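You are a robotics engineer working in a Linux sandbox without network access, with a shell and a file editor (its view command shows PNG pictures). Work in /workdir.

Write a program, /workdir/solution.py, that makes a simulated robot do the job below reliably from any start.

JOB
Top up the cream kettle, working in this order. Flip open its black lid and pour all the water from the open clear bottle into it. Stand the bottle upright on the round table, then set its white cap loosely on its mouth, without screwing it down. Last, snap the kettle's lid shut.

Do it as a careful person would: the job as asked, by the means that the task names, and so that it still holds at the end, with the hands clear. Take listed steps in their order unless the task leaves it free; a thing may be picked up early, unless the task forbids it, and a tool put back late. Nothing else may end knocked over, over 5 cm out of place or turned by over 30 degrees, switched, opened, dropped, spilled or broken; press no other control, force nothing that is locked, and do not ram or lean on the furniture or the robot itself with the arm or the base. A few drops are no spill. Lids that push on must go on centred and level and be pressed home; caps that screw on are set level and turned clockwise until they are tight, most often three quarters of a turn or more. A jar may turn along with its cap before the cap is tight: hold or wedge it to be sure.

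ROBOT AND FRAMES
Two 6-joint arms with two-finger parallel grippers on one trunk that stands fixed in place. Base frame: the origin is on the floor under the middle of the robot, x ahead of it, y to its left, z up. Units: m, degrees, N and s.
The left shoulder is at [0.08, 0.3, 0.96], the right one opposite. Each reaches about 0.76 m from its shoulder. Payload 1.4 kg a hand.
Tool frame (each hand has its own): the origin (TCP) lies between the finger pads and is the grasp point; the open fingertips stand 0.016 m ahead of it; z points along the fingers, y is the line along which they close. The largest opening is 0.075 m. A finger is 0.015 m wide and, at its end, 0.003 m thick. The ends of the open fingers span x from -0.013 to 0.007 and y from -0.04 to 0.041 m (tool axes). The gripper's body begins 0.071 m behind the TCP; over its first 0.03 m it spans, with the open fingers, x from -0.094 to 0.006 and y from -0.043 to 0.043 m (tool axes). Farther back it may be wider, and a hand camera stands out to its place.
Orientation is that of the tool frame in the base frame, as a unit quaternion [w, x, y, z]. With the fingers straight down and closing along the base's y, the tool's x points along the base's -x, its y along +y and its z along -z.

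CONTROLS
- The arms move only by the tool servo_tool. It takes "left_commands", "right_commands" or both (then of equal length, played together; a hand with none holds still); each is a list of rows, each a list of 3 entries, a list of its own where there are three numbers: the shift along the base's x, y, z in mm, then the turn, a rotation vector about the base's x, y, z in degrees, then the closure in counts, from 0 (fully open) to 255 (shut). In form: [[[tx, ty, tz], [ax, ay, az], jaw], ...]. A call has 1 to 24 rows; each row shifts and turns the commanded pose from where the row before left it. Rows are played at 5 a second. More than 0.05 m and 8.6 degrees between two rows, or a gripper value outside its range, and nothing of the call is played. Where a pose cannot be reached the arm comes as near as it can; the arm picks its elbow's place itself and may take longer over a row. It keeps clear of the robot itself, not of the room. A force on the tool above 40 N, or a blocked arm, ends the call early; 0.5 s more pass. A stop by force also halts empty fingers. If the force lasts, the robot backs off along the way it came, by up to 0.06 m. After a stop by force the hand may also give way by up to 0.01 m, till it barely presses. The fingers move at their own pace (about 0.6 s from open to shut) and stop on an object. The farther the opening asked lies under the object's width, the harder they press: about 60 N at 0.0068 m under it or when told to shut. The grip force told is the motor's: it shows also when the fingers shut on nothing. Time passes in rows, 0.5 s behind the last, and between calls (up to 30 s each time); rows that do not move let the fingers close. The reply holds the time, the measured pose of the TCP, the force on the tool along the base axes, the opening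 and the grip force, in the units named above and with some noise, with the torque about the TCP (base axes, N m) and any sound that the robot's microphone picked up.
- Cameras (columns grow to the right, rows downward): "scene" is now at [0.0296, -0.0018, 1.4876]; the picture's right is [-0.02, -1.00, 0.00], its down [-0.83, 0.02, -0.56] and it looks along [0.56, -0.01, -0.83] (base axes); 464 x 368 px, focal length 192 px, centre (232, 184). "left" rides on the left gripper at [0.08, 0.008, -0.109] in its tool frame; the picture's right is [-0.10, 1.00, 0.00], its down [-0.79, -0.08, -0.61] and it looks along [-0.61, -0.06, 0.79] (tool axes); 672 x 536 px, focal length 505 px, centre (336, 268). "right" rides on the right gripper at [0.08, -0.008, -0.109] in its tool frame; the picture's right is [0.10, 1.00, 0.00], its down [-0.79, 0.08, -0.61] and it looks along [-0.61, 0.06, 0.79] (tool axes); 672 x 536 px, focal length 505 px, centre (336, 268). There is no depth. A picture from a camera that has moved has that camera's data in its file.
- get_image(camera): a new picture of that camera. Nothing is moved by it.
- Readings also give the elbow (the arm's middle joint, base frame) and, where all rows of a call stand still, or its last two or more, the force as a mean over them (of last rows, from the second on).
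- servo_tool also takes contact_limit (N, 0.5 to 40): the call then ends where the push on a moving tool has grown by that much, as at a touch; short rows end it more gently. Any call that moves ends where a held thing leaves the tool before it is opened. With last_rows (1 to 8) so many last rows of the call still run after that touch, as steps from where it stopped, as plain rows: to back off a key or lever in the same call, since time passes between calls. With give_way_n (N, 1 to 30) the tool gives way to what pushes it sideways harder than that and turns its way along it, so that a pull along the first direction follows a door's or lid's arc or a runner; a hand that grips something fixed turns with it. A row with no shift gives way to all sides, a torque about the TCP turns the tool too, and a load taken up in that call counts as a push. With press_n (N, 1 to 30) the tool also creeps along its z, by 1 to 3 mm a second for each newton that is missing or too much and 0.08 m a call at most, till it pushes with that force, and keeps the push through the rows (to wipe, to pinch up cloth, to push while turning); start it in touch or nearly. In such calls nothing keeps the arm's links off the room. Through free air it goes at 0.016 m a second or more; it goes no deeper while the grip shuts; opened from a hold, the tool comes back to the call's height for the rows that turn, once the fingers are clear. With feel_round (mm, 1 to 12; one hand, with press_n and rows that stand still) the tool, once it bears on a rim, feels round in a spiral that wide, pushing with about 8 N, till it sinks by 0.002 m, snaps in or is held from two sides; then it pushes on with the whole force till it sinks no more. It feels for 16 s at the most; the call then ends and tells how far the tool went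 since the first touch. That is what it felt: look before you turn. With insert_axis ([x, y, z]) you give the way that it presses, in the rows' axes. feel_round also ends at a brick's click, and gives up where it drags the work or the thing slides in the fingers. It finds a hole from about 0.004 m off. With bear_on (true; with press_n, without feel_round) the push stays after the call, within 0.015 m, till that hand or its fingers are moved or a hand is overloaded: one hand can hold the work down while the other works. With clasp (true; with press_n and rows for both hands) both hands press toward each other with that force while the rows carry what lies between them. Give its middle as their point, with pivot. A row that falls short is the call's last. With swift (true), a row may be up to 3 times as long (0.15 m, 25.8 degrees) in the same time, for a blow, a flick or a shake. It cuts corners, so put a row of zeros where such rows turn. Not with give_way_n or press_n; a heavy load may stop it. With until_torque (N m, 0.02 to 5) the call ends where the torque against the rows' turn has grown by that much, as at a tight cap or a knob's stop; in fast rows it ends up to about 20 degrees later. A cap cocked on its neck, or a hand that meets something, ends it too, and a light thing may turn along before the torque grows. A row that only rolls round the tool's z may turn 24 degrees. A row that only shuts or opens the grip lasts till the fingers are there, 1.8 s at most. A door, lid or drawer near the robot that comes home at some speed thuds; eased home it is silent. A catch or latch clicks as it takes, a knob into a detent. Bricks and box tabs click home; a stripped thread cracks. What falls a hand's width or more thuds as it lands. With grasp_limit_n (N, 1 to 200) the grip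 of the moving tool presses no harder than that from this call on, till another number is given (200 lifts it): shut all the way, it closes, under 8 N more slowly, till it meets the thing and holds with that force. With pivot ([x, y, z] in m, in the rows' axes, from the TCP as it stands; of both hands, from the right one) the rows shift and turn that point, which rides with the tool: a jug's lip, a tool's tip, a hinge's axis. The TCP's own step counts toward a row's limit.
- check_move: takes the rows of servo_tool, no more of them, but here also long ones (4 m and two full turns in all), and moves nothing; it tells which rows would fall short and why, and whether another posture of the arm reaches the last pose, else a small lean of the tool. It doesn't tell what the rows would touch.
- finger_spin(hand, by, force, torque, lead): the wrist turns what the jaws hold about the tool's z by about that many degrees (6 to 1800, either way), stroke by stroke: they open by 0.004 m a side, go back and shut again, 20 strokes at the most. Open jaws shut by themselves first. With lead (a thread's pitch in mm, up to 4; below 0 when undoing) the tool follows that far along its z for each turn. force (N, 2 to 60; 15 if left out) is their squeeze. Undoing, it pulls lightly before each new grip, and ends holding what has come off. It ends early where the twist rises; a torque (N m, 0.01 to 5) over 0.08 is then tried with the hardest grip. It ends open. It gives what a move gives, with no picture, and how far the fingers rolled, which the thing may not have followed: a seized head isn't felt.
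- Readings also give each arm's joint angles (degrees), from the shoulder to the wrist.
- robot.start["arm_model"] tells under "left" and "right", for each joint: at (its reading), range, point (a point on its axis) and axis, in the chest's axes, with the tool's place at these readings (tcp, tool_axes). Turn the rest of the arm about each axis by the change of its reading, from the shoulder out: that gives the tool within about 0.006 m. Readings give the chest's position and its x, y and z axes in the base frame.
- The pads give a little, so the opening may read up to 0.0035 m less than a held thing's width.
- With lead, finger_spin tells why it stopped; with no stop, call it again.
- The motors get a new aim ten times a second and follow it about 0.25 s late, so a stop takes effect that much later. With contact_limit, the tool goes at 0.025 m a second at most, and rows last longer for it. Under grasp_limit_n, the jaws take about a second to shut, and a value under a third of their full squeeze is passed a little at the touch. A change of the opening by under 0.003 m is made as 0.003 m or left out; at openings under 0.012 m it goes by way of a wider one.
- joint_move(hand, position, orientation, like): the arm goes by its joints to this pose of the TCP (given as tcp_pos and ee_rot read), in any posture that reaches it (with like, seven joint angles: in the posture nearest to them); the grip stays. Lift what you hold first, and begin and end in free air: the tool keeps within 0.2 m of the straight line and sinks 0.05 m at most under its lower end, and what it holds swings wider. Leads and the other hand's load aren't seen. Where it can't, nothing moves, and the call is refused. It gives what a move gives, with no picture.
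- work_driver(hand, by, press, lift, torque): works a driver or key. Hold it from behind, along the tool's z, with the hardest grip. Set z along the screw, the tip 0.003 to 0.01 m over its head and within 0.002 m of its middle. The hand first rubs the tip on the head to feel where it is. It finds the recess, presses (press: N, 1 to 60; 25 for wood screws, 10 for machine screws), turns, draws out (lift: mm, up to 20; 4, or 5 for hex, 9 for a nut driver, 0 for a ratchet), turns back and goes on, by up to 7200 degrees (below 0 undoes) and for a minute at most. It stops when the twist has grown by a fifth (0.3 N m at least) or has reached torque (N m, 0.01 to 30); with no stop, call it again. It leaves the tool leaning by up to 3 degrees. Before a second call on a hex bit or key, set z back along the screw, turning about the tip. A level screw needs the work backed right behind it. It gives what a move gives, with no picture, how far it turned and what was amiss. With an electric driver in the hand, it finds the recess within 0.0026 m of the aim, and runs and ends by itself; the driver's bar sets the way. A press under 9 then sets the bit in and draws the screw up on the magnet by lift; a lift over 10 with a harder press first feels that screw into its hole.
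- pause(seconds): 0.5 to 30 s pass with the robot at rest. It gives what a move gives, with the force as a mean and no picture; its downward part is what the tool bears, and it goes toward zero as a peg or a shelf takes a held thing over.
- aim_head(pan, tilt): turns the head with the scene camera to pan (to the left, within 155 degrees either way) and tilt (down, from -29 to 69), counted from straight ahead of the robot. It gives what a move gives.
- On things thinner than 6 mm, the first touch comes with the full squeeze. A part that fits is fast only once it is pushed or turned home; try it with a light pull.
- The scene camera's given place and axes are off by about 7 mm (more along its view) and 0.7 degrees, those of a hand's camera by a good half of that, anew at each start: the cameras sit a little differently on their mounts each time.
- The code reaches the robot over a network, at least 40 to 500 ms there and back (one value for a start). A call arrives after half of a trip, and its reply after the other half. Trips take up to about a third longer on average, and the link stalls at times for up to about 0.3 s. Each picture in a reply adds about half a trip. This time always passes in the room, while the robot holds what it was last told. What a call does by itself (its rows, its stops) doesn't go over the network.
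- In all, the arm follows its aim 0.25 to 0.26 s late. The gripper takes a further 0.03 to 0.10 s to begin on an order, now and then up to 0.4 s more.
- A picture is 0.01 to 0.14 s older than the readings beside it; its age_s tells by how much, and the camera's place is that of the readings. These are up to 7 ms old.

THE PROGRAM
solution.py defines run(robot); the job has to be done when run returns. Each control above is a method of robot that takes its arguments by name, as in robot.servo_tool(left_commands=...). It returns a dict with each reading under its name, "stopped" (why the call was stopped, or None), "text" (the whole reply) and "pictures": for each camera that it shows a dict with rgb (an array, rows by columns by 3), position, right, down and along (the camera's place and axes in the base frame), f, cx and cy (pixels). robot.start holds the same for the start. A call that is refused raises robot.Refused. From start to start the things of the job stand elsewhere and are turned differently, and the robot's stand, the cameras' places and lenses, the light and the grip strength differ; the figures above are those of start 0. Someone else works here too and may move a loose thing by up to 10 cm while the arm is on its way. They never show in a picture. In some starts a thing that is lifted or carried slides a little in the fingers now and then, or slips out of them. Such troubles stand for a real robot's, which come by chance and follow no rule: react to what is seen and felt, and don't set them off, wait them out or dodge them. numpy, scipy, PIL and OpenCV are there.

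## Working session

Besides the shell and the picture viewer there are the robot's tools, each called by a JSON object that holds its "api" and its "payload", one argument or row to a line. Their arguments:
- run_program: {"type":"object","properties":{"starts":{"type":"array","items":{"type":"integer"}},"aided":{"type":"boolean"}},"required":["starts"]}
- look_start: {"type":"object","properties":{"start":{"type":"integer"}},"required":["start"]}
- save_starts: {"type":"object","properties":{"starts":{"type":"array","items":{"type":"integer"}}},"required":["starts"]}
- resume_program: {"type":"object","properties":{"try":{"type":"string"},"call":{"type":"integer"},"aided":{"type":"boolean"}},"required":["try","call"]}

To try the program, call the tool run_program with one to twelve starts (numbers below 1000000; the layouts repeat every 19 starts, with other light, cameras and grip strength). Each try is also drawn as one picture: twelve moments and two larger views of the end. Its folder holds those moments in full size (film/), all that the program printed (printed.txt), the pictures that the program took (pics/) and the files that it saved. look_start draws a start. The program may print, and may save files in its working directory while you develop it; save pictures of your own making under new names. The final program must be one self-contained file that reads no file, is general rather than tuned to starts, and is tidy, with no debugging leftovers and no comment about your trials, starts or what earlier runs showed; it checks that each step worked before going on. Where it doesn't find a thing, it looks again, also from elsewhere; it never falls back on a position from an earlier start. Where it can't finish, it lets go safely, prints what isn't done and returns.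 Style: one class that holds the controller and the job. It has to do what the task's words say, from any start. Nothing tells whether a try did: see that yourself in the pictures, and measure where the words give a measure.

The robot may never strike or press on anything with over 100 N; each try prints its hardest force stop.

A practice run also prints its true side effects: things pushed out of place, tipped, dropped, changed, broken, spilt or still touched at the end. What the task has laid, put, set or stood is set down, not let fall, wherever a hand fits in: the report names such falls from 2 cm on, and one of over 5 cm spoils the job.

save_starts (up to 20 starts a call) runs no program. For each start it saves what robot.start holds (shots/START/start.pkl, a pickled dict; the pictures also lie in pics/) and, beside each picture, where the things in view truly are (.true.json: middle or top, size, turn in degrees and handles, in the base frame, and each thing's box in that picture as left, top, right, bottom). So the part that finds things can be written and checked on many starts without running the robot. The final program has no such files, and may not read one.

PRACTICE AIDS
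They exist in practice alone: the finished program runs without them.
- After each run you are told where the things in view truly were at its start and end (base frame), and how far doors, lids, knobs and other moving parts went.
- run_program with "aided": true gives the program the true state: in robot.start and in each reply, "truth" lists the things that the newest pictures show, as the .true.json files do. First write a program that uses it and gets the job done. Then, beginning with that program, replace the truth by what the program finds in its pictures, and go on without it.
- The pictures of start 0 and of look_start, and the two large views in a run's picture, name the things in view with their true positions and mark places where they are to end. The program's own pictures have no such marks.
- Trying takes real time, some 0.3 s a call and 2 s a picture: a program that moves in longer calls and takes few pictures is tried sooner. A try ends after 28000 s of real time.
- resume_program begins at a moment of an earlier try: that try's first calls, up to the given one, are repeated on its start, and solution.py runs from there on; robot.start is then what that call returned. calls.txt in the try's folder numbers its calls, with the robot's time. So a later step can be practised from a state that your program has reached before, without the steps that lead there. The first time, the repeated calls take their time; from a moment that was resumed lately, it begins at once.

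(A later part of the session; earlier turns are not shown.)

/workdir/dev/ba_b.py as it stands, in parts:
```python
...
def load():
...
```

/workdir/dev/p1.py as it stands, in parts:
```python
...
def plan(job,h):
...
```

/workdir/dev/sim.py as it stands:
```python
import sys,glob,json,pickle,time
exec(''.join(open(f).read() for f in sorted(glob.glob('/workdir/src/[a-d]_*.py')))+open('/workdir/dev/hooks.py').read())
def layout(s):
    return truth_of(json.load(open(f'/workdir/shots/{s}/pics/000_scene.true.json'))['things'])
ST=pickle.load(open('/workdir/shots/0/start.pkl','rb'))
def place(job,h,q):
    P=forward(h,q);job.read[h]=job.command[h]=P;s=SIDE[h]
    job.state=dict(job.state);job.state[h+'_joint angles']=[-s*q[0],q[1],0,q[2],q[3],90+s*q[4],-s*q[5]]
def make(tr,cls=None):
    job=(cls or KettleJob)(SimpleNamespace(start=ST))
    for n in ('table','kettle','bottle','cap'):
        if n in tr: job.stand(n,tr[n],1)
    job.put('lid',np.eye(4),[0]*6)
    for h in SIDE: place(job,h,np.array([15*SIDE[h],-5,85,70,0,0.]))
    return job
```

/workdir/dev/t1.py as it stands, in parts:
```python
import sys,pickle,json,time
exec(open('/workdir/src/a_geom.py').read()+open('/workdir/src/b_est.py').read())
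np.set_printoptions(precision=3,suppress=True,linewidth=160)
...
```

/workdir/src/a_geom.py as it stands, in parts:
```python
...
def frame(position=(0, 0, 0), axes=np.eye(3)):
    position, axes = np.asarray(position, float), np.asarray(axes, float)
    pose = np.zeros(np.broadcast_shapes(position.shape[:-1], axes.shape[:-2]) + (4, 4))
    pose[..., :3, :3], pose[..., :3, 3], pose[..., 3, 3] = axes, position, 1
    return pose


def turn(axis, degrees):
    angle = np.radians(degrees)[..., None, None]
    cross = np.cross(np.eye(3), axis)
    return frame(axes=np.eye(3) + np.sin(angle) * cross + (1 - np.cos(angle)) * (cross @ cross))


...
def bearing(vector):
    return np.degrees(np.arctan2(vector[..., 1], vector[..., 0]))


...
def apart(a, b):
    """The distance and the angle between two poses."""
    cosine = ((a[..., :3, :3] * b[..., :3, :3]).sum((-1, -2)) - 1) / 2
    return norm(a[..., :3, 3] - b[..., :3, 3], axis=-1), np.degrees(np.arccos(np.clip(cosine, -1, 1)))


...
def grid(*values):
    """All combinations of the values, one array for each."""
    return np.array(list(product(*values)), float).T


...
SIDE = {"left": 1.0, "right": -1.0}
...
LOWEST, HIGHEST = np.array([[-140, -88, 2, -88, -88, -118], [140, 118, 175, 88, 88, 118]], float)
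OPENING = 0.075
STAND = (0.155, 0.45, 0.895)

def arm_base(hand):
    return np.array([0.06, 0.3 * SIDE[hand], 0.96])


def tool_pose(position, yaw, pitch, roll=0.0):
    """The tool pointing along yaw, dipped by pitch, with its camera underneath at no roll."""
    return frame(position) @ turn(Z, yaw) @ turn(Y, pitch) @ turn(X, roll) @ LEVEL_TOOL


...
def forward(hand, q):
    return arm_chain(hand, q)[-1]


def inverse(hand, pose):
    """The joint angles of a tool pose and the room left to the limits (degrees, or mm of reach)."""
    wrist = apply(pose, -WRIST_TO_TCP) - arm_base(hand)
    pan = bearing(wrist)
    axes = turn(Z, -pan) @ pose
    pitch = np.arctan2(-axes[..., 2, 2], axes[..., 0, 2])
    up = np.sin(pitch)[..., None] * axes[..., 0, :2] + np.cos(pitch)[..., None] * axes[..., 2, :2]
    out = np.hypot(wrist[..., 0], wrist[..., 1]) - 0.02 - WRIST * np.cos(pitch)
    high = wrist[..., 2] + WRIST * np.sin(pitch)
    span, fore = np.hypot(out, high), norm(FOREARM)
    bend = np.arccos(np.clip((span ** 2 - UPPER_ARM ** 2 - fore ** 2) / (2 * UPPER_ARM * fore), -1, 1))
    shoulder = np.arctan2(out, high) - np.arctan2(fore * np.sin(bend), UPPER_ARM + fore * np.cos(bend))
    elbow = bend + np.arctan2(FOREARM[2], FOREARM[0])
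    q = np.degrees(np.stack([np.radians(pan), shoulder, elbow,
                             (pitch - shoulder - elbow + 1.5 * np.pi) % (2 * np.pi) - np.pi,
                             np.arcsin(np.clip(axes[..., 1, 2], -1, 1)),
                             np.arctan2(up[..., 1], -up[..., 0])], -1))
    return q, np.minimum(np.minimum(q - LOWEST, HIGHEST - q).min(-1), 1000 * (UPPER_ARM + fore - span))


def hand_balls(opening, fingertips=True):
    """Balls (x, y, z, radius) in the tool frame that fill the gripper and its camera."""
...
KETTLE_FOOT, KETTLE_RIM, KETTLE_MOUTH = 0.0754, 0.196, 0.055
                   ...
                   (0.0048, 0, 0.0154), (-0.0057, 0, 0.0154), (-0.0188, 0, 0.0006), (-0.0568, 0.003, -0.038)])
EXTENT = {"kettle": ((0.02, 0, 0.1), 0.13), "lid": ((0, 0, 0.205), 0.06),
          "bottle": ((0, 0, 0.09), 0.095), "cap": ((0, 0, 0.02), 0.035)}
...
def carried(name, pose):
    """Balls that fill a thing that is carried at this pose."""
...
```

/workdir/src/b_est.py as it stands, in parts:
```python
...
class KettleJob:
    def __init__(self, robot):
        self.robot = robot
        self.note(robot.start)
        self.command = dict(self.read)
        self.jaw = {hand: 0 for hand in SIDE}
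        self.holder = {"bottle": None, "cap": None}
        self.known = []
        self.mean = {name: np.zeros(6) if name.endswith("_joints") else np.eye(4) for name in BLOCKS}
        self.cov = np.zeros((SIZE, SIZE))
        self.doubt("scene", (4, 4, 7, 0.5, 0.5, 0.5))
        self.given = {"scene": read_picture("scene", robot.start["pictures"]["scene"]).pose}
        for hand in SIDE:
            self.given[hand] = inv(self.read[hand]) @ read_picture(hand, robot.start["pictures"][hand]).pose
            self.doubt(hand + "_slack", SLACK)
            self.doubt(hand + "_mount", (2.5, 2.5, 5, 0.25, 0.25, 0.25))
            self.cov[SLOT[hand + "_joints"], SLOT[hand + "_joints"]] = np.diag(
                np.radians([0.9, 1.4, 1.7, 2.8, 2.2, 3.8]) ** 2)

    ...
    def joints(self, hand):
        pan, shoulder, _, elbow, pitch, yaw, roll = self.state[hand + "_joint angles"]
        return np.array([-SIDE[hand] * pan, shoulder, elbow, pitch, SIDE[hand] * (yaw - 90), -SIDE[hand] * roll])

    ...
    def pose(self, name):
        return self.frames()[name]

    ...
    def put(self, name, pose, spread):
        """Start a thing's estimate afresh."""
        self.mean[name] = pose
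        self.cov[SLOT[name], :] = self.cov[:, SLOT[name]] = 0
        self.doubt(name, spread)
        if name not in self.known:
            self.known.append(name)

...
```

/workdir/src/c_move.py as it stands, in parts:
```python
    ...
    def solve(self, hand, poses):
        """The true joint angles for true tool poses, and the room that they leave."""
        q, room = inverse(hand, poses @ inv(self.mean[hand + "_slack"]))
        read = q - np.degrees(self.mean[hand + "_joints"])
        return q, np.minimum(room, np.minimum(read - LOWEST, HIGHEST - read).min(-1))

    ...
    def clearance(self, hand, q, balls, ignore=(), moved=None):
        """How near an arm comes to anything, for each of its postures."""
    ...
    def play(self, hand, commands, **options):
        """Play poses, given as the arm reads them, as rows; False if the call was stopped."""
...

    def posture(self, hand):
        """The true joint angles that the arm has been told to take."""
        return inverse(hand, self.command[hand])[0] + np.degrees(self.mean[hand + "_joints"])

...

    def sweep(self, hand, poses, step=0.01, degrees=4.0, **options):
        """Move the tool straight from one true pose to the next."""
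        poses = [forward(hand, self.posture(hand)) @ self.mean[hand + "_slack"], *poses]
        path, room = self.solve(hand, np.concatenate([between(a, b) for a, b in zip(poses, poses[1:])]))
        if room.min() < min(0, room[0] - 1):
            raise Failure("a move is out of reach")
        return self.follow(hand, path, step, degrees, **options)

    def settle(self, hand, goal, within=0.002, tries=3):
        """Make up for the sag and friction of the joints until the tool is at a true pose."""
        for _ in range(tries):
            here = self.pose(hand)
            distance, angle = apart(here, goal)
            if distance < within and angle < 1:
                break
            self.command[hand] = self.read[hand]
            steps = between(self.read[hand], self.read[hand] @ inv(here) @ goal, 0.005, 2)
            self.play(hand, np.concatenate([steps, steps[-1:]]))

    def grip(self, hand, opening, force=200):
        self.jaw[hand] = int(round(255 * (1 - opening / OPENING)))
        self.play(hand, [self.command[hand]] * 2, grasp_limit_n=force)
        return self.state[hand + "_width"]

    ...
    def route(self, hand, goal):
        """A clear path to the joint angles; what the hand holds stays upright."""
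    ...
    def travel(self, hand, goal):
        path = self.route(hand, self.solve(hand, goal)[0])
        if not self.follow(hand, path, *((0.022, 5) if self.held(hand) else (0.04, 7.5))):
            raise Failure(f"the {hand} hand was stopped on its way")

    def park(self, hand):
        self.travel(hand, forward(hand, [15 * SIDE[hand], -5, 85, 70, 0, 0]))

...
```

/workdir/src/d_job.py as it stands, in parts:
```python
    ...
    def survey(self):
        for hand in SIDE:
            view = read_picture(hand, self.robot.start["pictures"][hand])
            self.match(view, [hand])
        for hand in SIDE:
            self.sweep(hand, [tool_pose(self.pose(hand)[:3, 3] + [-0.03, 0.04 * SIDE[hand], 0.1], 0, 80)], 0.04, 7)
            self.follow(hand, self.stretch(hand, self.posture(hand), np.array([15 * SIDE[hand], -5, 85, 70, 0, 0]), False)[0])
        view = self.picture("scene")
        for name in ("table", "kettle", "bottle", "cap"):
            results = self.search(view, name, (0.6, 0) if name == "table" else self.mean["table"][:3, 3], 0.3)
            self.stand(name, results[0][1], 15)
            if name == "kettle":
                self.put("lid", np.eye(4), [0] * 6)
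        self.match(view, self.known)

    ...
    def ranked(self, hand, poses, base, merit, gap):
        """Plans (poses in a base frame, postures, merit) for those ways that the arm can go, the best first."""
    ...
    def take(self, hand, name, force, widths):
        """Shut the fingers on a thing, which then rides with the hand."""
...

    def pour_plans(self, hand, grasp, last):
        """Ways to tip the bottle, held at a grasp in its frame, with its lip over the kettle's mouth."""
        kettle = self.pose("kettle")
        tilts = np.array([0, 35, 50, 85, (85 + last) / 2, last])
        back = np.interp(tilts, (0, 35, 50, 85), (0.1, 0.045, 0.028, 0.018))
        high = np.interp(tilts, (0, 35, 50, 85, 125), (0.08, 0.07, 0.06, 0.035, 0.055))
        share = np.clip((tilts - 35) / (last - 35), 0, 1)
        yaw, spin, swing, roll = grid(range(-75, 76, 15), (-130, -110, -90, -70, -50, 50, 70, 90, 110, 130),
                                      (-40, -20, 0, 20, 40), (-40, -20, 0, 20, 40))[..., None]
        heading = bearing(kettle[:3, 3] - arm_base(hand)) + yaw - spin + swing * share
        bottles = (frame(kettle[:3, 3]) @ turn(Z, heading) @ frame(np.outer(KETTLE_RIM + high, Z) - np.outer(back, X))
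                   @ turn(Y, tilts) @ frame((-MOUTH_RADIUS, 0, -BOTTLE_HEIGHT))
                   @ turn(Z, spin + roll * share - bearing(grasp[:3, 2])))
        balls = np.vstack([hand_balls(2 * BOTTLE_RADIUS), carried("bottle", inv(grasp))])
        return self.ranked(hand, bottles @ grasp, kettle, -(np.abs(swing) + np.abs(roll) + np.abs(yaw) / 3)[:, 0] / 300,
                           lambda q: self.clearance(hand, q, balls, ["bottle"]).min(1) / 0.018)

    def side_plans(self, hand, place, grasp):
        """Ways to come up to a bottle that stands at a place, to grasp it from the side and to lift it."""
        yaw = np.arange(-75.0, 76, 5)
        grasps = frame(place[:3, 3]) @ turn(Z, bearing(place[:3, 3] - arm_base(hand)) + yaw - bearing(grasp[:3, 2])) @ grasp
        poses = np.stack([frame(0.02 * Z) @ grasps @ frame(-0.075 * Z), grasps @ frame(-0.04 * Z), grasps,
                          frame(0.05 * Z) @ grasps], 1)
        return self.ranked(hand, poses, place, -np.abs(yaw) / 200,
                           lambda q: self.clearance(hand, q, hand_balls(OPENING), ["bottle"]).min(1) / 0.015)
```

View /tmp/m.png

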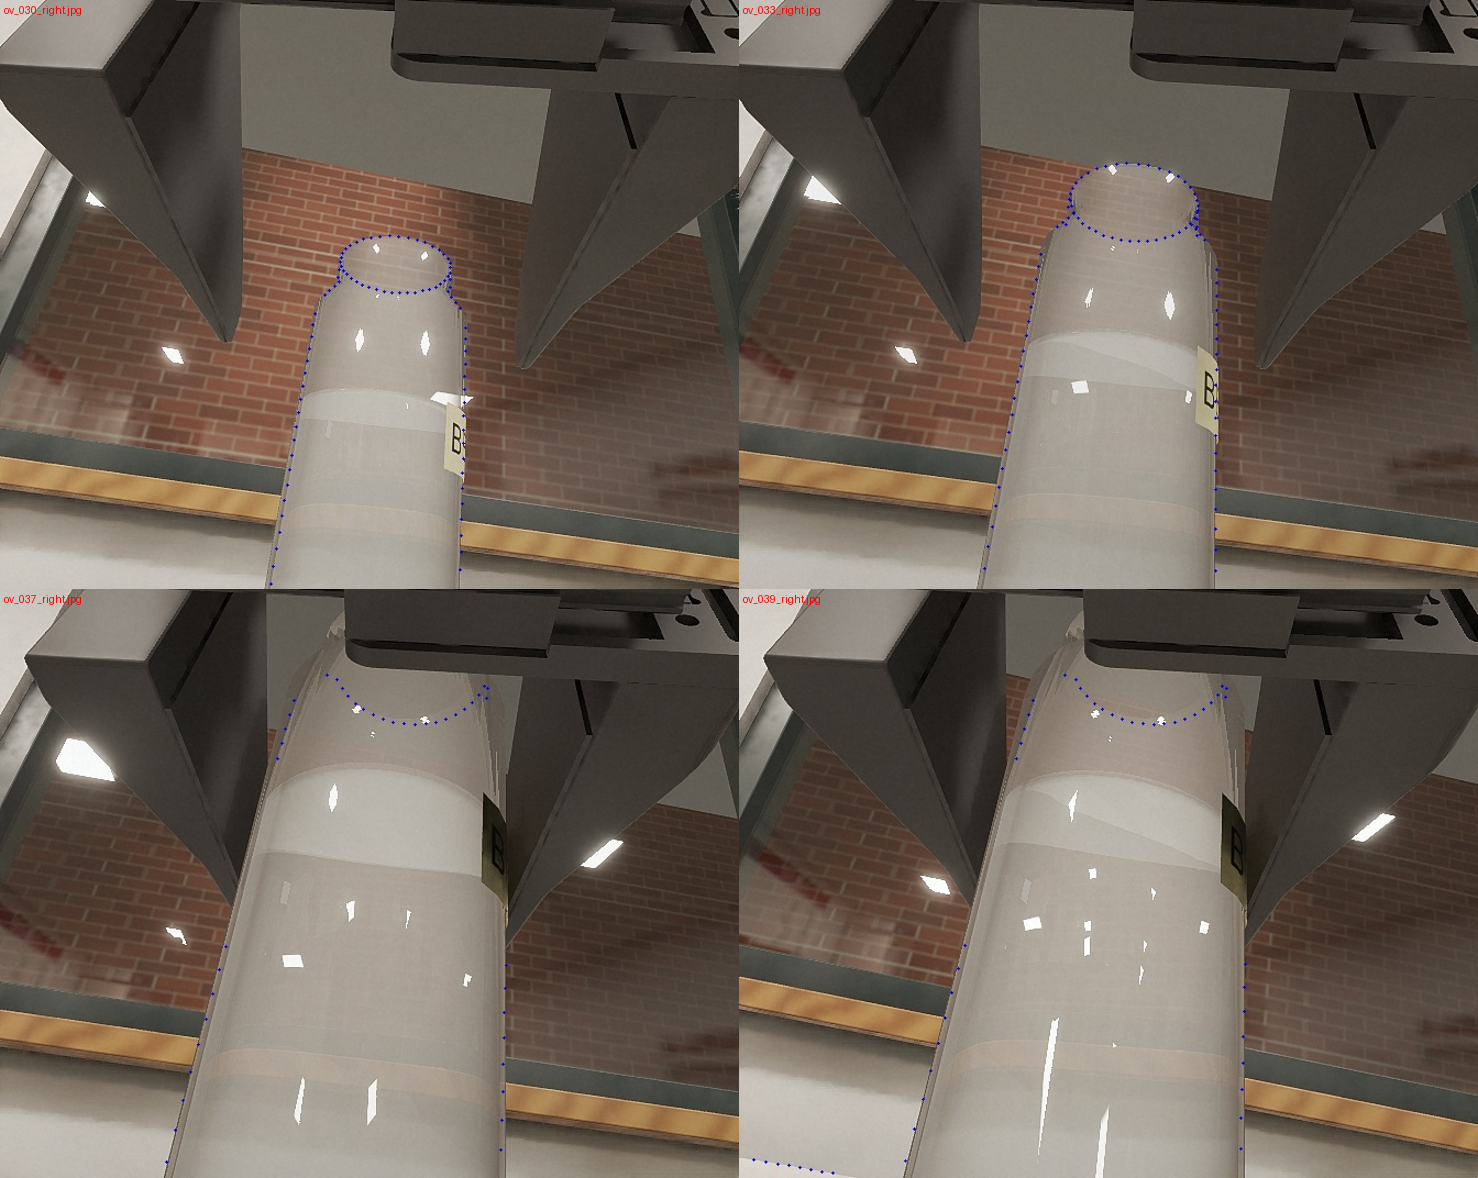

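```bash
cd /workdir && python3 - <<'EOF'
s=open('src/a_geom.py').read()
s=s.replace('''OPENING = 0.075
''','''COMPLIANCE = np.array([0.6, 0.65, 1.3, 4.0, 4.0, 6.0])  # degrees that a joint gives per N m
PARKED = {hand: np.array([15 * side, -5, 85, 70, 0, 0]) for hand, side in SIDE.items()}
OPENING = 0.075
''')
s=s.replace('''def inverse(hand, pose):''','''def levers(hand, q):
    """The torque that one newton of weight at the TCP puts on each joint."""
    heights = forward(hand, q[..., None, :] + 0.01 * np.eye(7, 6, -1))[..., 2, 3]
    return (heights[..., :1] - heights[..., 1:]) / np.radians(0.01)


def inverse(hand, pose):''')
open('src/a_geom.py','w').write(s)
s=open('src/b_est.py').read()
s=s.replace('''        self.jaw = {hand: 0 for hand in SIDE}
''','''        self.jaw = {hand: 0 for hand in SIDE}
        self.load = {hand: 0.0 for hand in SIDE}
        self.trim = {hand: np.zeros(6) for hand in SIDE}
''')
open('src/b_est.py','w').write(s)
s=open('src/c_move.py').read()
a=s.index('    def posture(self, hand):');b=s.index('    def sweep(')
s=s[:a]+'''    def lag(self, hand, q):
        """How far the true joint angles are expected to lie from the commanded ones."""
        return np.degrees(self.mean[hand + "_joints"]) + self.trim[hand] + self.load[hand] * COMPLIANCE * levers(hand, q)

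    def posture(self, hand):
        """The true joint angles that the arm has been told to take."""
        q = inverse(hand, self.command[hand])[0]
        return q + self.lag(hand, q)

    def shortfall(self, hand):
        """How far the joints lie from where they were expected."""
        return inverse(hand, self.read[hand])[0] + np.degrees(self.mean[hand + "_joints"]) - self.posture(hand)

    def weigh(self, hand):
        """Update the weight in a hand from how far its arm sags."""
        arms = levers(hand, self.joints(hand))
        self.load[hand] = np.clip(self.load[hand] + arms @ self.shortfall(hand) / (arms @ (COMPLIANCE * arms)), -1, 6)
        return self.load[hand]

    def follow(self, hand, path, step=0.035, degrees=7.0, **options):
        """Move through true joint angles, starting and ending gently."""
        path = np.vstack([inverse(hand, self.command[hand])[0], path - self.lag(hand, path - self.lag(hand, path))])
        poses = forward(hand, path)
        distance, angle = apart(poses[:-1], poses[1:])
        effort = np.r_[0, np.cumsum(np.maximum(distance / step, angle / degrees) + 1e-6)]
        count = int(effort[-1] + 3)
        speeds = np.minimum(np.minimum(np.arange(count), np.arange(count)[::-1]) / 3 + 1 / 3, 1)
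        marks = effort[-1] * np.cumsum(speeds) / speeds.sum()
        return self.play(hand, forward(hand, np.array([np.interp(marks, effort, joint) for joint in path.T]).T), **options)

'''+s[b:]
a=s.index('    def settle(');b=s.index('    def grip(')
s=s[:a]+'''    def settle(self, hand, goal, within=0.002, tries=3):
        """Make up for the friction of the joints until the tool is at a true pose."""
        for _ in range(tries):
            distance, angle = apart(self.pose(hand), goal)
            if distance < within and angle < 1:
                break
            self.trim[hand] = np.clip(self.trim[hand] + 0.8 * self.shortfall(hand), -3, 3)
            self.sweep(hand, [goal])

'''+s[b:]
s=s.replace('''        path = self.route(hand, self.solve(hand, goal)[0])
''','''        path = self.route(hand, self.solve(hand, goal)[0])
        self.trim[hand] = np.zeros(6)
''')
s=s.replace("forward(hand, [15 * SIDE[hand], -5, 85, 70, 0, 0])","forward(hand, PARKED[hand])")
open('src/c_move.py','w').write(s)
s=open('src/d_job.py').read()
s=s.replace("np.array([15 * SIDE[hand], -5, 85, 70, 0, 0])","PARKED[hand]")
a=s.index('    def pour_plans(');b=s.index('    def side_plans(')
s=s[:a]+'''    def pour_plans(self, hand, grasp, last):
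        """Ways to tip the bottle, held at a grasp in its frame, with its lip over the kettle's mouth."""
        kettle = self.pose("kettle")
        tilts = np.array([0, 35, 50, 85, (85 + last) / 2, last])
        back = np.interp(tilts, (0, 35, 50, 85), (0.105, 0.045, 0.028, 0.018))
        high = np.interp(tilts, (0, 35, 50, 85, 120), (0.085, 0.072, 0.062, 0.04, 0.05))
        share = np.clip((tilts - 35) / (last - 35), 0, 1)
        yaw, spin, swing, roll, dodge = grid(range(-75, 76, 15), (-130, -110, -90, -70, -50, 50, 70, 90, 110, 130),
                                             (-40, -20, 0, 20, 40), (-40, -20, 0, 20, 40), (0, 0.02))[..., None]
        heading = bearing(kettle[:3, 3] - arm_base(hand)) + yaw - spin + swing * share
        lips = np.stack(np.broadcast_arrays(-back, -0.7 * dodge * np.sign(spin) * share, KETTLE_RIM + high + dodge * share), -1)
        bottles = (frame(kettle[:3, 3]) @ turn(Z, heading) @ frame(lips) @ turn(Y, tilts)
                   @ frame((-MOUTH_RADIUS, 0, -BOTTLE_HEIGHT)) @ turn(Z, spin + roll * share - bearing(grasp[:3, 2])))
        balls = np.vstack([hand_balls(2 * BOTTLE_RADIUS), carried("bottle", inv(grasp))])
        return self.ranked(hand, bottles @ grasp, kettle,
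                           -((np.abs(swing) + np.abs(roll) + np.abs(yaw) / 3) / 300 + 15 * dodge)[:, 0],
                           lambda q: self.clearance(hand, q, balls, ["bottle"]).min(1) / 0.018)

'''+s[b:]
open('src/d_job.py','w').write(s)
EOF
cat > dev/p5.py <<'EOF'
from sim import *
for s in range(19):
    tr=layout(s);job=make(tr);job.put('lid',turn(Y,82),[0]*6);t=time.time();o=[]
    for h in SIDE:
        r=[];g=[]
        for p,z in ((0,.128),(5,.117),(10,.106),(15,.095)):
            G=tool_pose((0,0,z),0,p)
            pl=job.pour_plans(h,G,118);r.append(round(float(pl[0].merit),1) if pl else 0)
            pl=job.side_plans(h,tr['bottle'],G);g.append(round(float(pl[0].merit),1) if pl else 0)
        o.append(h[0]+str(r)+str(g))
    print(s,round(bearing(tr['kettle'][:2,0])),*o,'%.1fs'%(time.time()-t))
EOF
cd dev; python3 p5.py
```

```text
0 -14 l[3.0, 2.8, 2.8, 2.8][2.6, 2.8, 2.8, 3.0] r[2.5, 2.4, 2.0, 1.8][2.7, 2.7, 2.8, 2.9] 2.5s
1 74 l[1.8, 1.8, 1.6, 1.2][0, 0, 0, 0] r[2.8, 2.7, 2.7, 2.7][2.7, 2.8, 2.9, 3.0] 2.4s
2 93 l[1.9, 1.5, 1.6, 1.7][2.9, 2.8, 2.9, 3.0] r[2.7, 2.6, 2.6, 2.6][2.6, 2.7, 2.8, 3.0] 2.9s
3 101 l[0, 1.2, 1.1, 1.5][0, 0, 0, 0] r[1.5, 1.3, 1.1, 0][2.7, 2.7, 2.8, 2.9] 0.9s
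4 -118 l[2.2, 2.1, 1.8, 1.7][2.3, 2.8, 2.8, 3.0] r[0, 0, 0, 0][0, 2.3, 2.7, 2.9] 2.9s
5 73 l[2.2, 2.2, 2.0, 1.8][2.8, 2.8, 2.9, 3.0] r[2.9, 2.7, 2.7, 2.7][2.2, 2.6, 2.7, 2.9] 2.4s
6 27 l[2.5, 2.4, 2.2, 2.3][2.7, 2.7, 2.8, 2.8] r[3.0, 2.8, 2.8, 2.9][2.5, 2.7, 2.8, 3.0] 2.3s
7 16 l[2.7, 2.5, 2.6, 2.6][2.2, 2.0, 2.1, 2.7] r[3.0, 2.8, 2.7, 2.9][2.6, 2.8, 2.9, 3.0] 2.7s
8 -92 l[2.0, 2.0, 1.8, 1.7][2.5, 2.7, 2.8, 3.0] r[0, 0, 0, 0][2.6, 2.7, 2.9, 3.0] 0.7s
9 50 l[2.3, 2.3, 2.0, 2.3][2.8, 2.8, 2.8, 2.9] r[3.0, 2.8, 2.8, 2.9][2.6, 2.7, 2.9, 3.0] 2.9s
10 67 l[2.5, 2.5, 2.5, 2.5][2.4, 2.8, 2.9, 3.0] r[2.9, 2.6, 2.5, 2.5][2.6, 2.7, 2.9, 3.0] 1.9s
11 -66 l[2.7, 2.7, 2.6, 2.6][2.4, 2.7, 2.8, 3.0] r[1.6, 1.3, 1.2, 1.1][0, 2.3, 2.7, 2.9] 1.9s
12 -34 l[3.0, 2.8, 2.8, 2.9][0, 0, 0, 0] r[1.4, 1.3, 0.8, 0.7][2.9, 2.8, 2.9, 3.0] 1.1s
13 16 l[2.7, 2.7, 2.7, 2.7][2.8, 2.8, 2.9, 3.0] r[3.0, 2.6, 2.6, 2.7][0, 2.0, 2.4, 2.8] 1.4s
14 139 l[0, 0.9, 1.2, 1.2][0, 2.3, 2.8, 3.0] r[1.6, 1.4, 1.3, 1.0][0, 2.6, 2.7, 2.9] 2.7s
15 -79 l[2.6, 2.4, 2.0, 2.4][2.3, 2.6, 2.8, 3.0] r[0, 0.8, 1.5, 1.3][2.4, 2.6, 2.8, 3.0] 1.4s
16 5 l[3.0, 2.8, 2.8, 2.9][1.7, 2.6, 2.8, 2.9] r[2.6, 2.4, 1.9, 1.5][2.7, 2.7, 2.8, 2.9] 1.6s
17 -86 l[2.5, 2.4, 2.2, 2.2][0, 0, 0, 0] r[0, 1.4, 1.5, 1.5][2.9, 2.8, 2.9, 3.0] 2.4s
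18 102 l[1.2, 1.2, 1.4, 1.5][1.6, 2.0, 2.3, 2.6] r[2.6, 2.4, 2.0, 2.3][2.7, 2.7, 2.9, 3.0] 2.6s
```

```bash
cd /workdir/dev && cat > /tmp/d2.py <<'EOF'
import sys;sys.path.insert(0,'/workdir/dev')
from sim import *
G=tool_pose((0,0,.117),0,5)
rows=grid(range(-75, 76, 15), (-130, -110, -90, -70, -50, 50, 70, 90, 110, 130),(-40, -20, 0, 20, 40), (-40, -20, 0, 20, 40), (0, 0.02)).T
for s,h in ((14,'right'),(3,'right'),(4,'left'),(17,'right'),(8,'left'),(12,'right'),(18,'right')):
    tr=layout(s);job=make(tr);job.put('lid',turn(Y,82),[0]*6)
    for last in (118,112):
      for p in job.pour_plans(h,G,last)[:2]:
        b=np.vstack([hand_balls(.0616),carried('bottle',inv(G))])
        print(s,last,round(p.merit,2),rows[p.row],'room',job.solve(h,tr['kettle']@p.poses)[1].round(),'gap',(job.clearance(h,p.q,b,['bottle'])*1000).round(),'nolid',(job.clearance(h,p.q,b,['bottle','lid','knob'])*1000).round(),p.q[-1].round())
EOF
python3 /tmp/d2.py
```

```text
14 118 1.38 [ 30.   -50.     0.     0.     0.02] room [35. 56. 60. 38. 28. 17.] gap [21.  9. 14. 10.  7.  6.] nolid [21.  9. 14. 38. 60. 65.] [  48.   44.   60.   26.  -36. -101.]
14 118 1.34 [  0.   -70.    20.    20.     0.02] room [40. 60. 69. 36. 22.  8.] gap [28. 16. 14. 11. 14. 16.] nolid [28. 16. 17. 36. 60. 69.] [  46.   40.   68.   17.  -26. -110.]
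14 112 1.85 [ 15.   -50.    40.   -40.     0.02] room [42. 73. 68. 32. 18.  7.] gap [30. 19. 18. 19. 27. 24.] nolid [30. 19. 18. 31. 29. 24.] [  34.   42.   99.  -53.   17. -111.]
14 112 1.81 [  0.   -70.    20.    20.     0.02] room [40. 60. 69. 35. 24. 13.] gap [28. 16. 15. 13. 16. 19.] nolid [28. 16. 17. 37. 57. 69.] [  44.   40.   67.   20.  -21. -105.]
3 118 1.32 [-30.   -70.    40.     0.     0.02] room [46. 49. 32. 19. 20.  5.] gap [29. 17. 13. 22. 27. 19.] nolid [29. 17. 16. 32. 44. 46.] [  36.   58.   51.   -2.  -28. -113.]
3 118 1.28 [  0.   -90.   -20.    20.     0.02] room [31. 42. 48. 36. 23. 10.] gap [22.  9. 12. 28. 26. 16.] nolid [22.  9. 12. 28. 40. 45.] [  39.   64.   38.    7.  -40. -108.]
3 112 1.8 [-30.   -70.    40.     0.     0.02] room [46. 49. 33. 21. 22. 11.] gap [29. 17. 14. 24. 29. 24.] nolid [29. 17. 16. 33. 44. 47.] [  36.   57.   51.   -0.  -26. -107.]
3 112 1.68 [-15.   -50.    40.   -40.     0.02] room [42. 50. 19. 26. 23.  5.] gap [30. 19. 18. 17. 26. 24.] nolid [30. 19. 18. 31. 29. 24.] [  35.   59.   67.  -38.  -23. -113.]
4 118 2.05 [-15.    50.   -40.   -40.     0.02] room [26. 39. 54. 27. 19. 14.] gap [29. 16. 16. 30. 29. 15.] nolid [29. 16. 16. 40. 60. 71.] [-32.  24.  75.  64.  31. 104.]
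4 118 1.93 [-15.    50.   -20.   -20.     0.02] room [26. 39. 48. 41. 33. 28.] gap [29. 16. 18. 14. 12. 13.] nolid [29. 16. 18. 41. 60. 71.] [-34.  15.  93.  46.  37.  90.]
4 112 2.2 [-15.    50.   -20.   -20.     0.02] room [26. 39. 49. 40. 34. 29.] gap [29. 16. 18. 15. 15. 15.] nolid [29. 16. 18. 42. 58. 69.] [-32.  14.  93.  46.  30.  89.]
4 112 2.07 [-15.    50.   -40.   -40.     0.02] room [26. 39. 55. 24. 18. 14.] gap [29. 16. 16. 33. 32. 21.] nolid [29. 16. 16. 41. 58. 69.] [-29.  25.  73.  67.  24. 104.]
17 118 1.36 [-45.    50.   -40.    40.     0.02] room [19. 29. 43. 20.  9.  3.] gap [29. 16. 16. 21. 26. 24.] nolid [29. 16. 16. 32. 30. 24.] [ 52.  52.  80. -47. -55. 115.]
17 118 1.17 [-30.    70.   -40.    20.     0.02] room [36. 51. 52. 25. 13.  4.] gap [25. 13. 13. 23. 25. 24.] nolid [25. 13. 13. 23. 25. 24.] [ 53.  55.  75. -45. -60. 114.]
17 112 1.72 [-45.    50.   -40.    40.     0.02] room [19. 29. 44. 21. 13.  9.] gap [29. 16. 16. 23. 29. 24.] nolid [29. 16. 16. 31. 29. 24.] [ 53.  52.  80. -45. -55. 109.]
17 112 1.51 [-30.    70.   -40.    20.     0.02] room [36. 51. 52. 25. 16.  9.] gap [25. 13. 13. 23. 25. 24.] nolid [25. 13. 13. 23. 25. 24.] [ 53.  55.  74. -43. -60. 109.]
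8 118 1.97 [ 15.    70.   -20.   -20.     0.02] room [35. 61. 69. 48. 35. 22.] gap [25. 13. 15. 16. 20. 18.] nolid [25. 13. 15. 34. 59. 61.] [-21.  49.  52.  33.  41.  96.]
8 118 1.86 [  0.    50.   -40.     0.     0.02] room [34. 78. 77. 43. 26.  8.] gap [29. 16. 16. 25. 30. 24.] nolid [29. 16. 16. 35. 59. 68.] [-18.  41.  67.  18.  26. 110.]
8 112 2.15 [  0.    50.   -40.     0.     0.02] room [34. 78. 76. 41. 27. 13.] gap [29. 16. 16. 28. 34. 30.] nolid [29. 16. 16. 36. 56. 68.] [-16.  41.  66.  20.  21. 105.]
8 112 2.04 [  0.    50.   -20.     0.     0.02] room [34. 78. 79. 40. 26. 20.] gap [29. 16. 18. 13. 14. 18.] nolid [29. 16. 18. 39. 58. 59.] [-21.  51.  46.  40.  40.  86.]
12 118 1.32 [ 15.    70.   -20.     0.     0.02] room [47. 61. 43. 23. 19.  8.] gap [22. 11. 13. 17. 24. 16.] nolid [22. 11. 13. 32. 44. 46.] [ 36.  60.  46.   2.  34. 110.]
12 118 1.07 [  0.    90.    20.   -20.     0.02] room [32. 43. 49. 36. 23. 10.] gap [19.  7. 10. 28. 24. 16.] nolid [19.  7. 10. 28. 40. 46.] [ 34.  64.  39.   7.  40. 108.]
12 112 1.72 [ 15.    70.   -20.     0.     0.02] room [47. 61. 43. 24. 21. 14.] gap [22. 11. 14. 19. 25. 22.] nolid [22. 11. 14. 33. 44. 47.] [ 36.  59.  48.   3.  32. 104.]
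12 112 1.53 [  0.    50.   -40.    20.     0.02] room [46. 50. 21. 13. 22.  7.] gap [26. 14. 14. 29. 32. 26.] nolid [26. 14. 14. 33. 48. 47.] [ 41.  55.  56.  -4.  13. 111.]
18 118 2.42 [ 30.   -70.   -20.    20.     0.02] room [37. 51. 58. 32. 24. 17.] gap [29. 17. 17. 33. 35. 25.] nolid [29. 17. 17. 33. 58. 64.] [  50.   46.   58.   27.  -36. -101.]
18 118 2.36 [ 45.   -50.   -20.     0.     0.02] room [14. 16. 34. 35. 29. 22.] gap [30. 18. 17. 34. 36. 24.] nolid [30. 18. 17. 34. 59. 61.] [ 51.  49.  51.  34. -41. -96.]
18 112 2.42 [ 30.   -70.   -20.    20.     0.02] room [37. 51. 58. 33. 26. 21.] gap [29. 17. 17. 34. 38. 31.] nolid [29. 17. 17. 34. 55. 65.] [ 49.  45.  58.  28. -31. -97.]
18 112 2.42 [ 30.   -70.   -40.     0.     0.02] room [37. 51. 62. 39. 31. 24.] gap [29. 17. 17. 33. 31. 22.] nolid [29. 17. 17. 33. 44. 47.] [ 54.  43.  75.  -2. -50. -94.]
```

```bash
cd /workdir && python3 - <<'EOF'
s=open('src/d_job.py').read()
a=s.index('    def pour_plans(');b=s.index('    def side_plans(')
s=s[:a]+'''    def pour_plan(self, hand, grasp):
        """The best way to tip the bottle, held at a grasp in its frame, with its lip over the kettle's mouth."""
        kettle, random = self.pose("kettle"), np.random.default_rng(0)
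        balls = np.vstack([hand_balls(2 * BOTTLE_RADIUS), carried("bottle", inv(grasp))])
        low, high = np.array([(-80, 80), (-140, 140), (-60, 60), (-60, 60), (-0.018, 0.018), (0, 0.03), (114, 126)]).T
        tries, share = random.uniform(low, high, (4000, 7)), np.array([0, 0, 0.2, 0.65, 0.85, 1])
        for spread in (0.1, 0.06, 0.04, 0.02, 0):
            yaw, spin, swing, roll, aside, rise, last = tries.T[..., None]
            tilts = POUR[:, 0] + (last - POUR[-1, 0]) * [0, 0, 0, 0, 0.5, 1]
            lips = np.stack(np.broadcast_arrays(-POUR[:, 1], aside * share, KETTLE_RIM + POUR[:, 2] + rise * share), -1)
            heading = bearing(kettle[:3, 3] - arm_base(hand)) + yaw - spin + swing * share
            bottles = (frame(kettle[:3, 3]) @ turn(Z, heading) @ frame(lips) @ turn(Y, tilts)
                       @ frame((-MOUTH_RADIUS, 0, -BOTTLE_HEIGHT)) @ turn(Z, spin + roll * share - bearing(grasp[:3, 2])))
            cost = (swing / 130) ** 2 + (roll / 130) ** 2 + (aside / 0.035) ** 2 + (rise / 0.07) ** 2 + ((126 - last) / 22) ** 2
            plans = self.ranked(hand, bottles @ grasp, kettle, -cost[:, 0],
                                lambda q: self.clearance(hand, q, balls, ["bottle"]).min(1) / 0.018)
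            if not plans:
                return None
            best = tries[[plan.row for plan in plans[:12]]]
            tries = np.repeat(best, 300 // len(best), 0)
            tries = np.vstack([best, np.clip(tries + random.normal(size=tries.shape) * spread * (high - low), low, high)])
        plans[0].par=best[0]
        return plans[0]

'''+s[b:]
open('src/d_job.py','w').write(s)
s=open('src/a_geom.py').read()
s=s.replace('''EXTENT = {''','''# Pouring: the bottle's tilt, and how far its lip is short of the kettle's axis and above the rim.
POUR = np.array([(0, 0.105, 0.085), (35, 0.045, 0.075), (50, 0.028, 0.067), (85, 0.018, 0.04), (103, 0.014, 0.04),
                 (120, 0.01, 0.04)])
EXTENT = {''')
open('src/a_geom.py','w').write(s)
EOF
cat > dev/p5.py <<'EOF'
from sim import *
for s in range(19):
    tr=layout(s);job=make(tr);job.put('lid',turn(Y,82),[0]*6);t=time.time();o=[];best=None
    for h in SIDE:
        r=[];g=[]
        for p,z in ((2,.125),(8,.111),(15,.095)):
            G=tool_pose((0,0,z),0,p)
            pl=job.pour_plan(h,G);r.append(round(float(pl.merit),1) if pl else 0)
            sp=job.side_plans(h,tr['bottle'],G);g.append(round(float(sp[0].merit),1) if sp else 0)
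            if sp and pl and (best is None or pl.merit>best.merit): best=pl
        o.append(h[0]+str(r)+str(g))
    print(s,round(bearing(tr['kettle'][:2,0])),*o,'%.1fs'%(time.time()-t),(best.par*[1,1,1,1,1000,1000,1]).round())
EOF
cd dev; python3 p5.py
```

```text
0 -14 l[3.0, 3.0, 2.9][2.9, 2.9, 3.0] r[2.6, 2.5, 2.1][2.8, 2.9, 2.9] 3.1s [ 12.  68.   0.  -5.  -2.   1. 125.]
1 74 l[2.5, 2.1, 1.9][0, 0, 0] r[2.9, 2.9, 2.8][2.9, 2.9, 3.0] 1.9s [ 27.  74.   0.  -6.  -9.  13. 125.]
2 93 l[1.9, 1.7, 2.1][3.0, 2.9, 3.0] r[2.8, 2.7, 2.6][2.8, 2.9, 3.0] 2.0s [ 37.  68.  -8.   4. -12.  19. 123.]
3 101 l[0, 0, 0][0, 0, 0] r[1.8, 1.6, 0][2.9, 2.8, 2.9] 0.5s [ 13. -85.  -9.   4.  10.  10. 114.]
4 -118 l[2.4, 2.4, 1.9][2.7, 2.9, 3.0] r[0, 0, 0][2.1, 2.6, 2.9] 1.6s [-12.  46. -37. -17. -16.  30. 119.]
5 73 l[2.5, 2.3, 1.6][3.0, 2.9, 3.0] r[2.9, 2.8, 2.8][2.6, 2.8, 2.9] 2.1s [ -2.  50.   5.  25.  -5.  14. 124.]
6 27 l[2.7, 2.6, 2.6][2.9, 2.8, 2.8] r[3.0, 3.0, 2.9][2.8, 2.8, 3.0] 3.0s [-30. -64.   8.   1.   3.   8. 125.]
7 16 l[2.9, 2.8, 2.6][2.3, 2.1, 2.7] r[2.9, 2.9, 2.9][2.8, 2.8, 3.0] 2.6s [ 25. -40. -13. -15.   4.   7. 123.]
8 -92 l[2.6, 2.3, 1.9][2.8, 2.8, 3.0] r[0, 0, 0][2.8, 2.9, 3.0] 0.6s [ 10.  59. -35. -12.  -7.  27. 119.]
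9 50 l[2.7, 2.5, 2.2][2.9, 2.8, 2.9] r[3.0, 3.0, 2.9][2.8, 2.9, 3.0] 2.8s [  8.  70.   2.  -5.  -0.   1. 126.]
10 67 l[2.5, 2.4, 2.2][2.9, 2.9, 3.0] r[2.9, 2.7, 2.3][2.8, 2.9, 3.0] 1.8s [ 15. -48.   3. -17.   4.   8. 121.]
11 -66 l[2.8, 2.8, 2.7][2.8, 2.8, 3.0] r[1.7, 2.0, 2.2][2.1, 2.6, 2.9] 2.1s [-43.  49.  11.   1.  -4.  23. 120.]
12 -34 l[2.9, 3.0, 2.9][0, 0, 0] r[2.0, 1.9, 0][3.0, 2.9, 3.0] 1.7s [ 17.  63. -37.   1. -10.  25. 115.]
13 16 l[2.7, 2.7, 2.5][3.0, 2.9, 3.0] r[2.9, 2.8, 2.8][0, 2.3, 2.8] 1.6s [-32. -68.  20.  -2.  11.  14. 122.]
14 139 l[0, 0, 0][2.1, 2.8, 3.0] r[2.0, 1.9, 2.2][2.2, 2.7, 2.9] 1.4s [ 24. -44.  60. -57.  15.  24. 120.]
15 -79 l[2.6, 2.6, 2.5][2.7, 2.8, 3.0] r[0, 0, 0][2.8, 2.8, 3.0] 0.9s [-33.  58.   7.  -6.  -3.  22. 115.]
16 5 l[3.0, 3.0, 2.9][2.4, 2.8, 2.9] r[2.7, 2.3, 2.0][2.9, 2.8, 2.9] 1.9s [ 16.  71.   4.  -4.  -1.   4. 126.]
17 -86 l[2.7, 2.7, 2.6][0, 0, 0] r[0, 2.2, 0][3.0, 2.9, 3.0] 1.6s [-37.  61. -50.  36.  10.  27. 120.]
18 102 l[1.4, 1.7, 2.1][1.9, 2.3, 2.6] r[2.6, 2.5, 2.3][2.9, 2.9, 3.0] 1.6s [ 32. -57. -18.   1.   4.  26. 116.]
```

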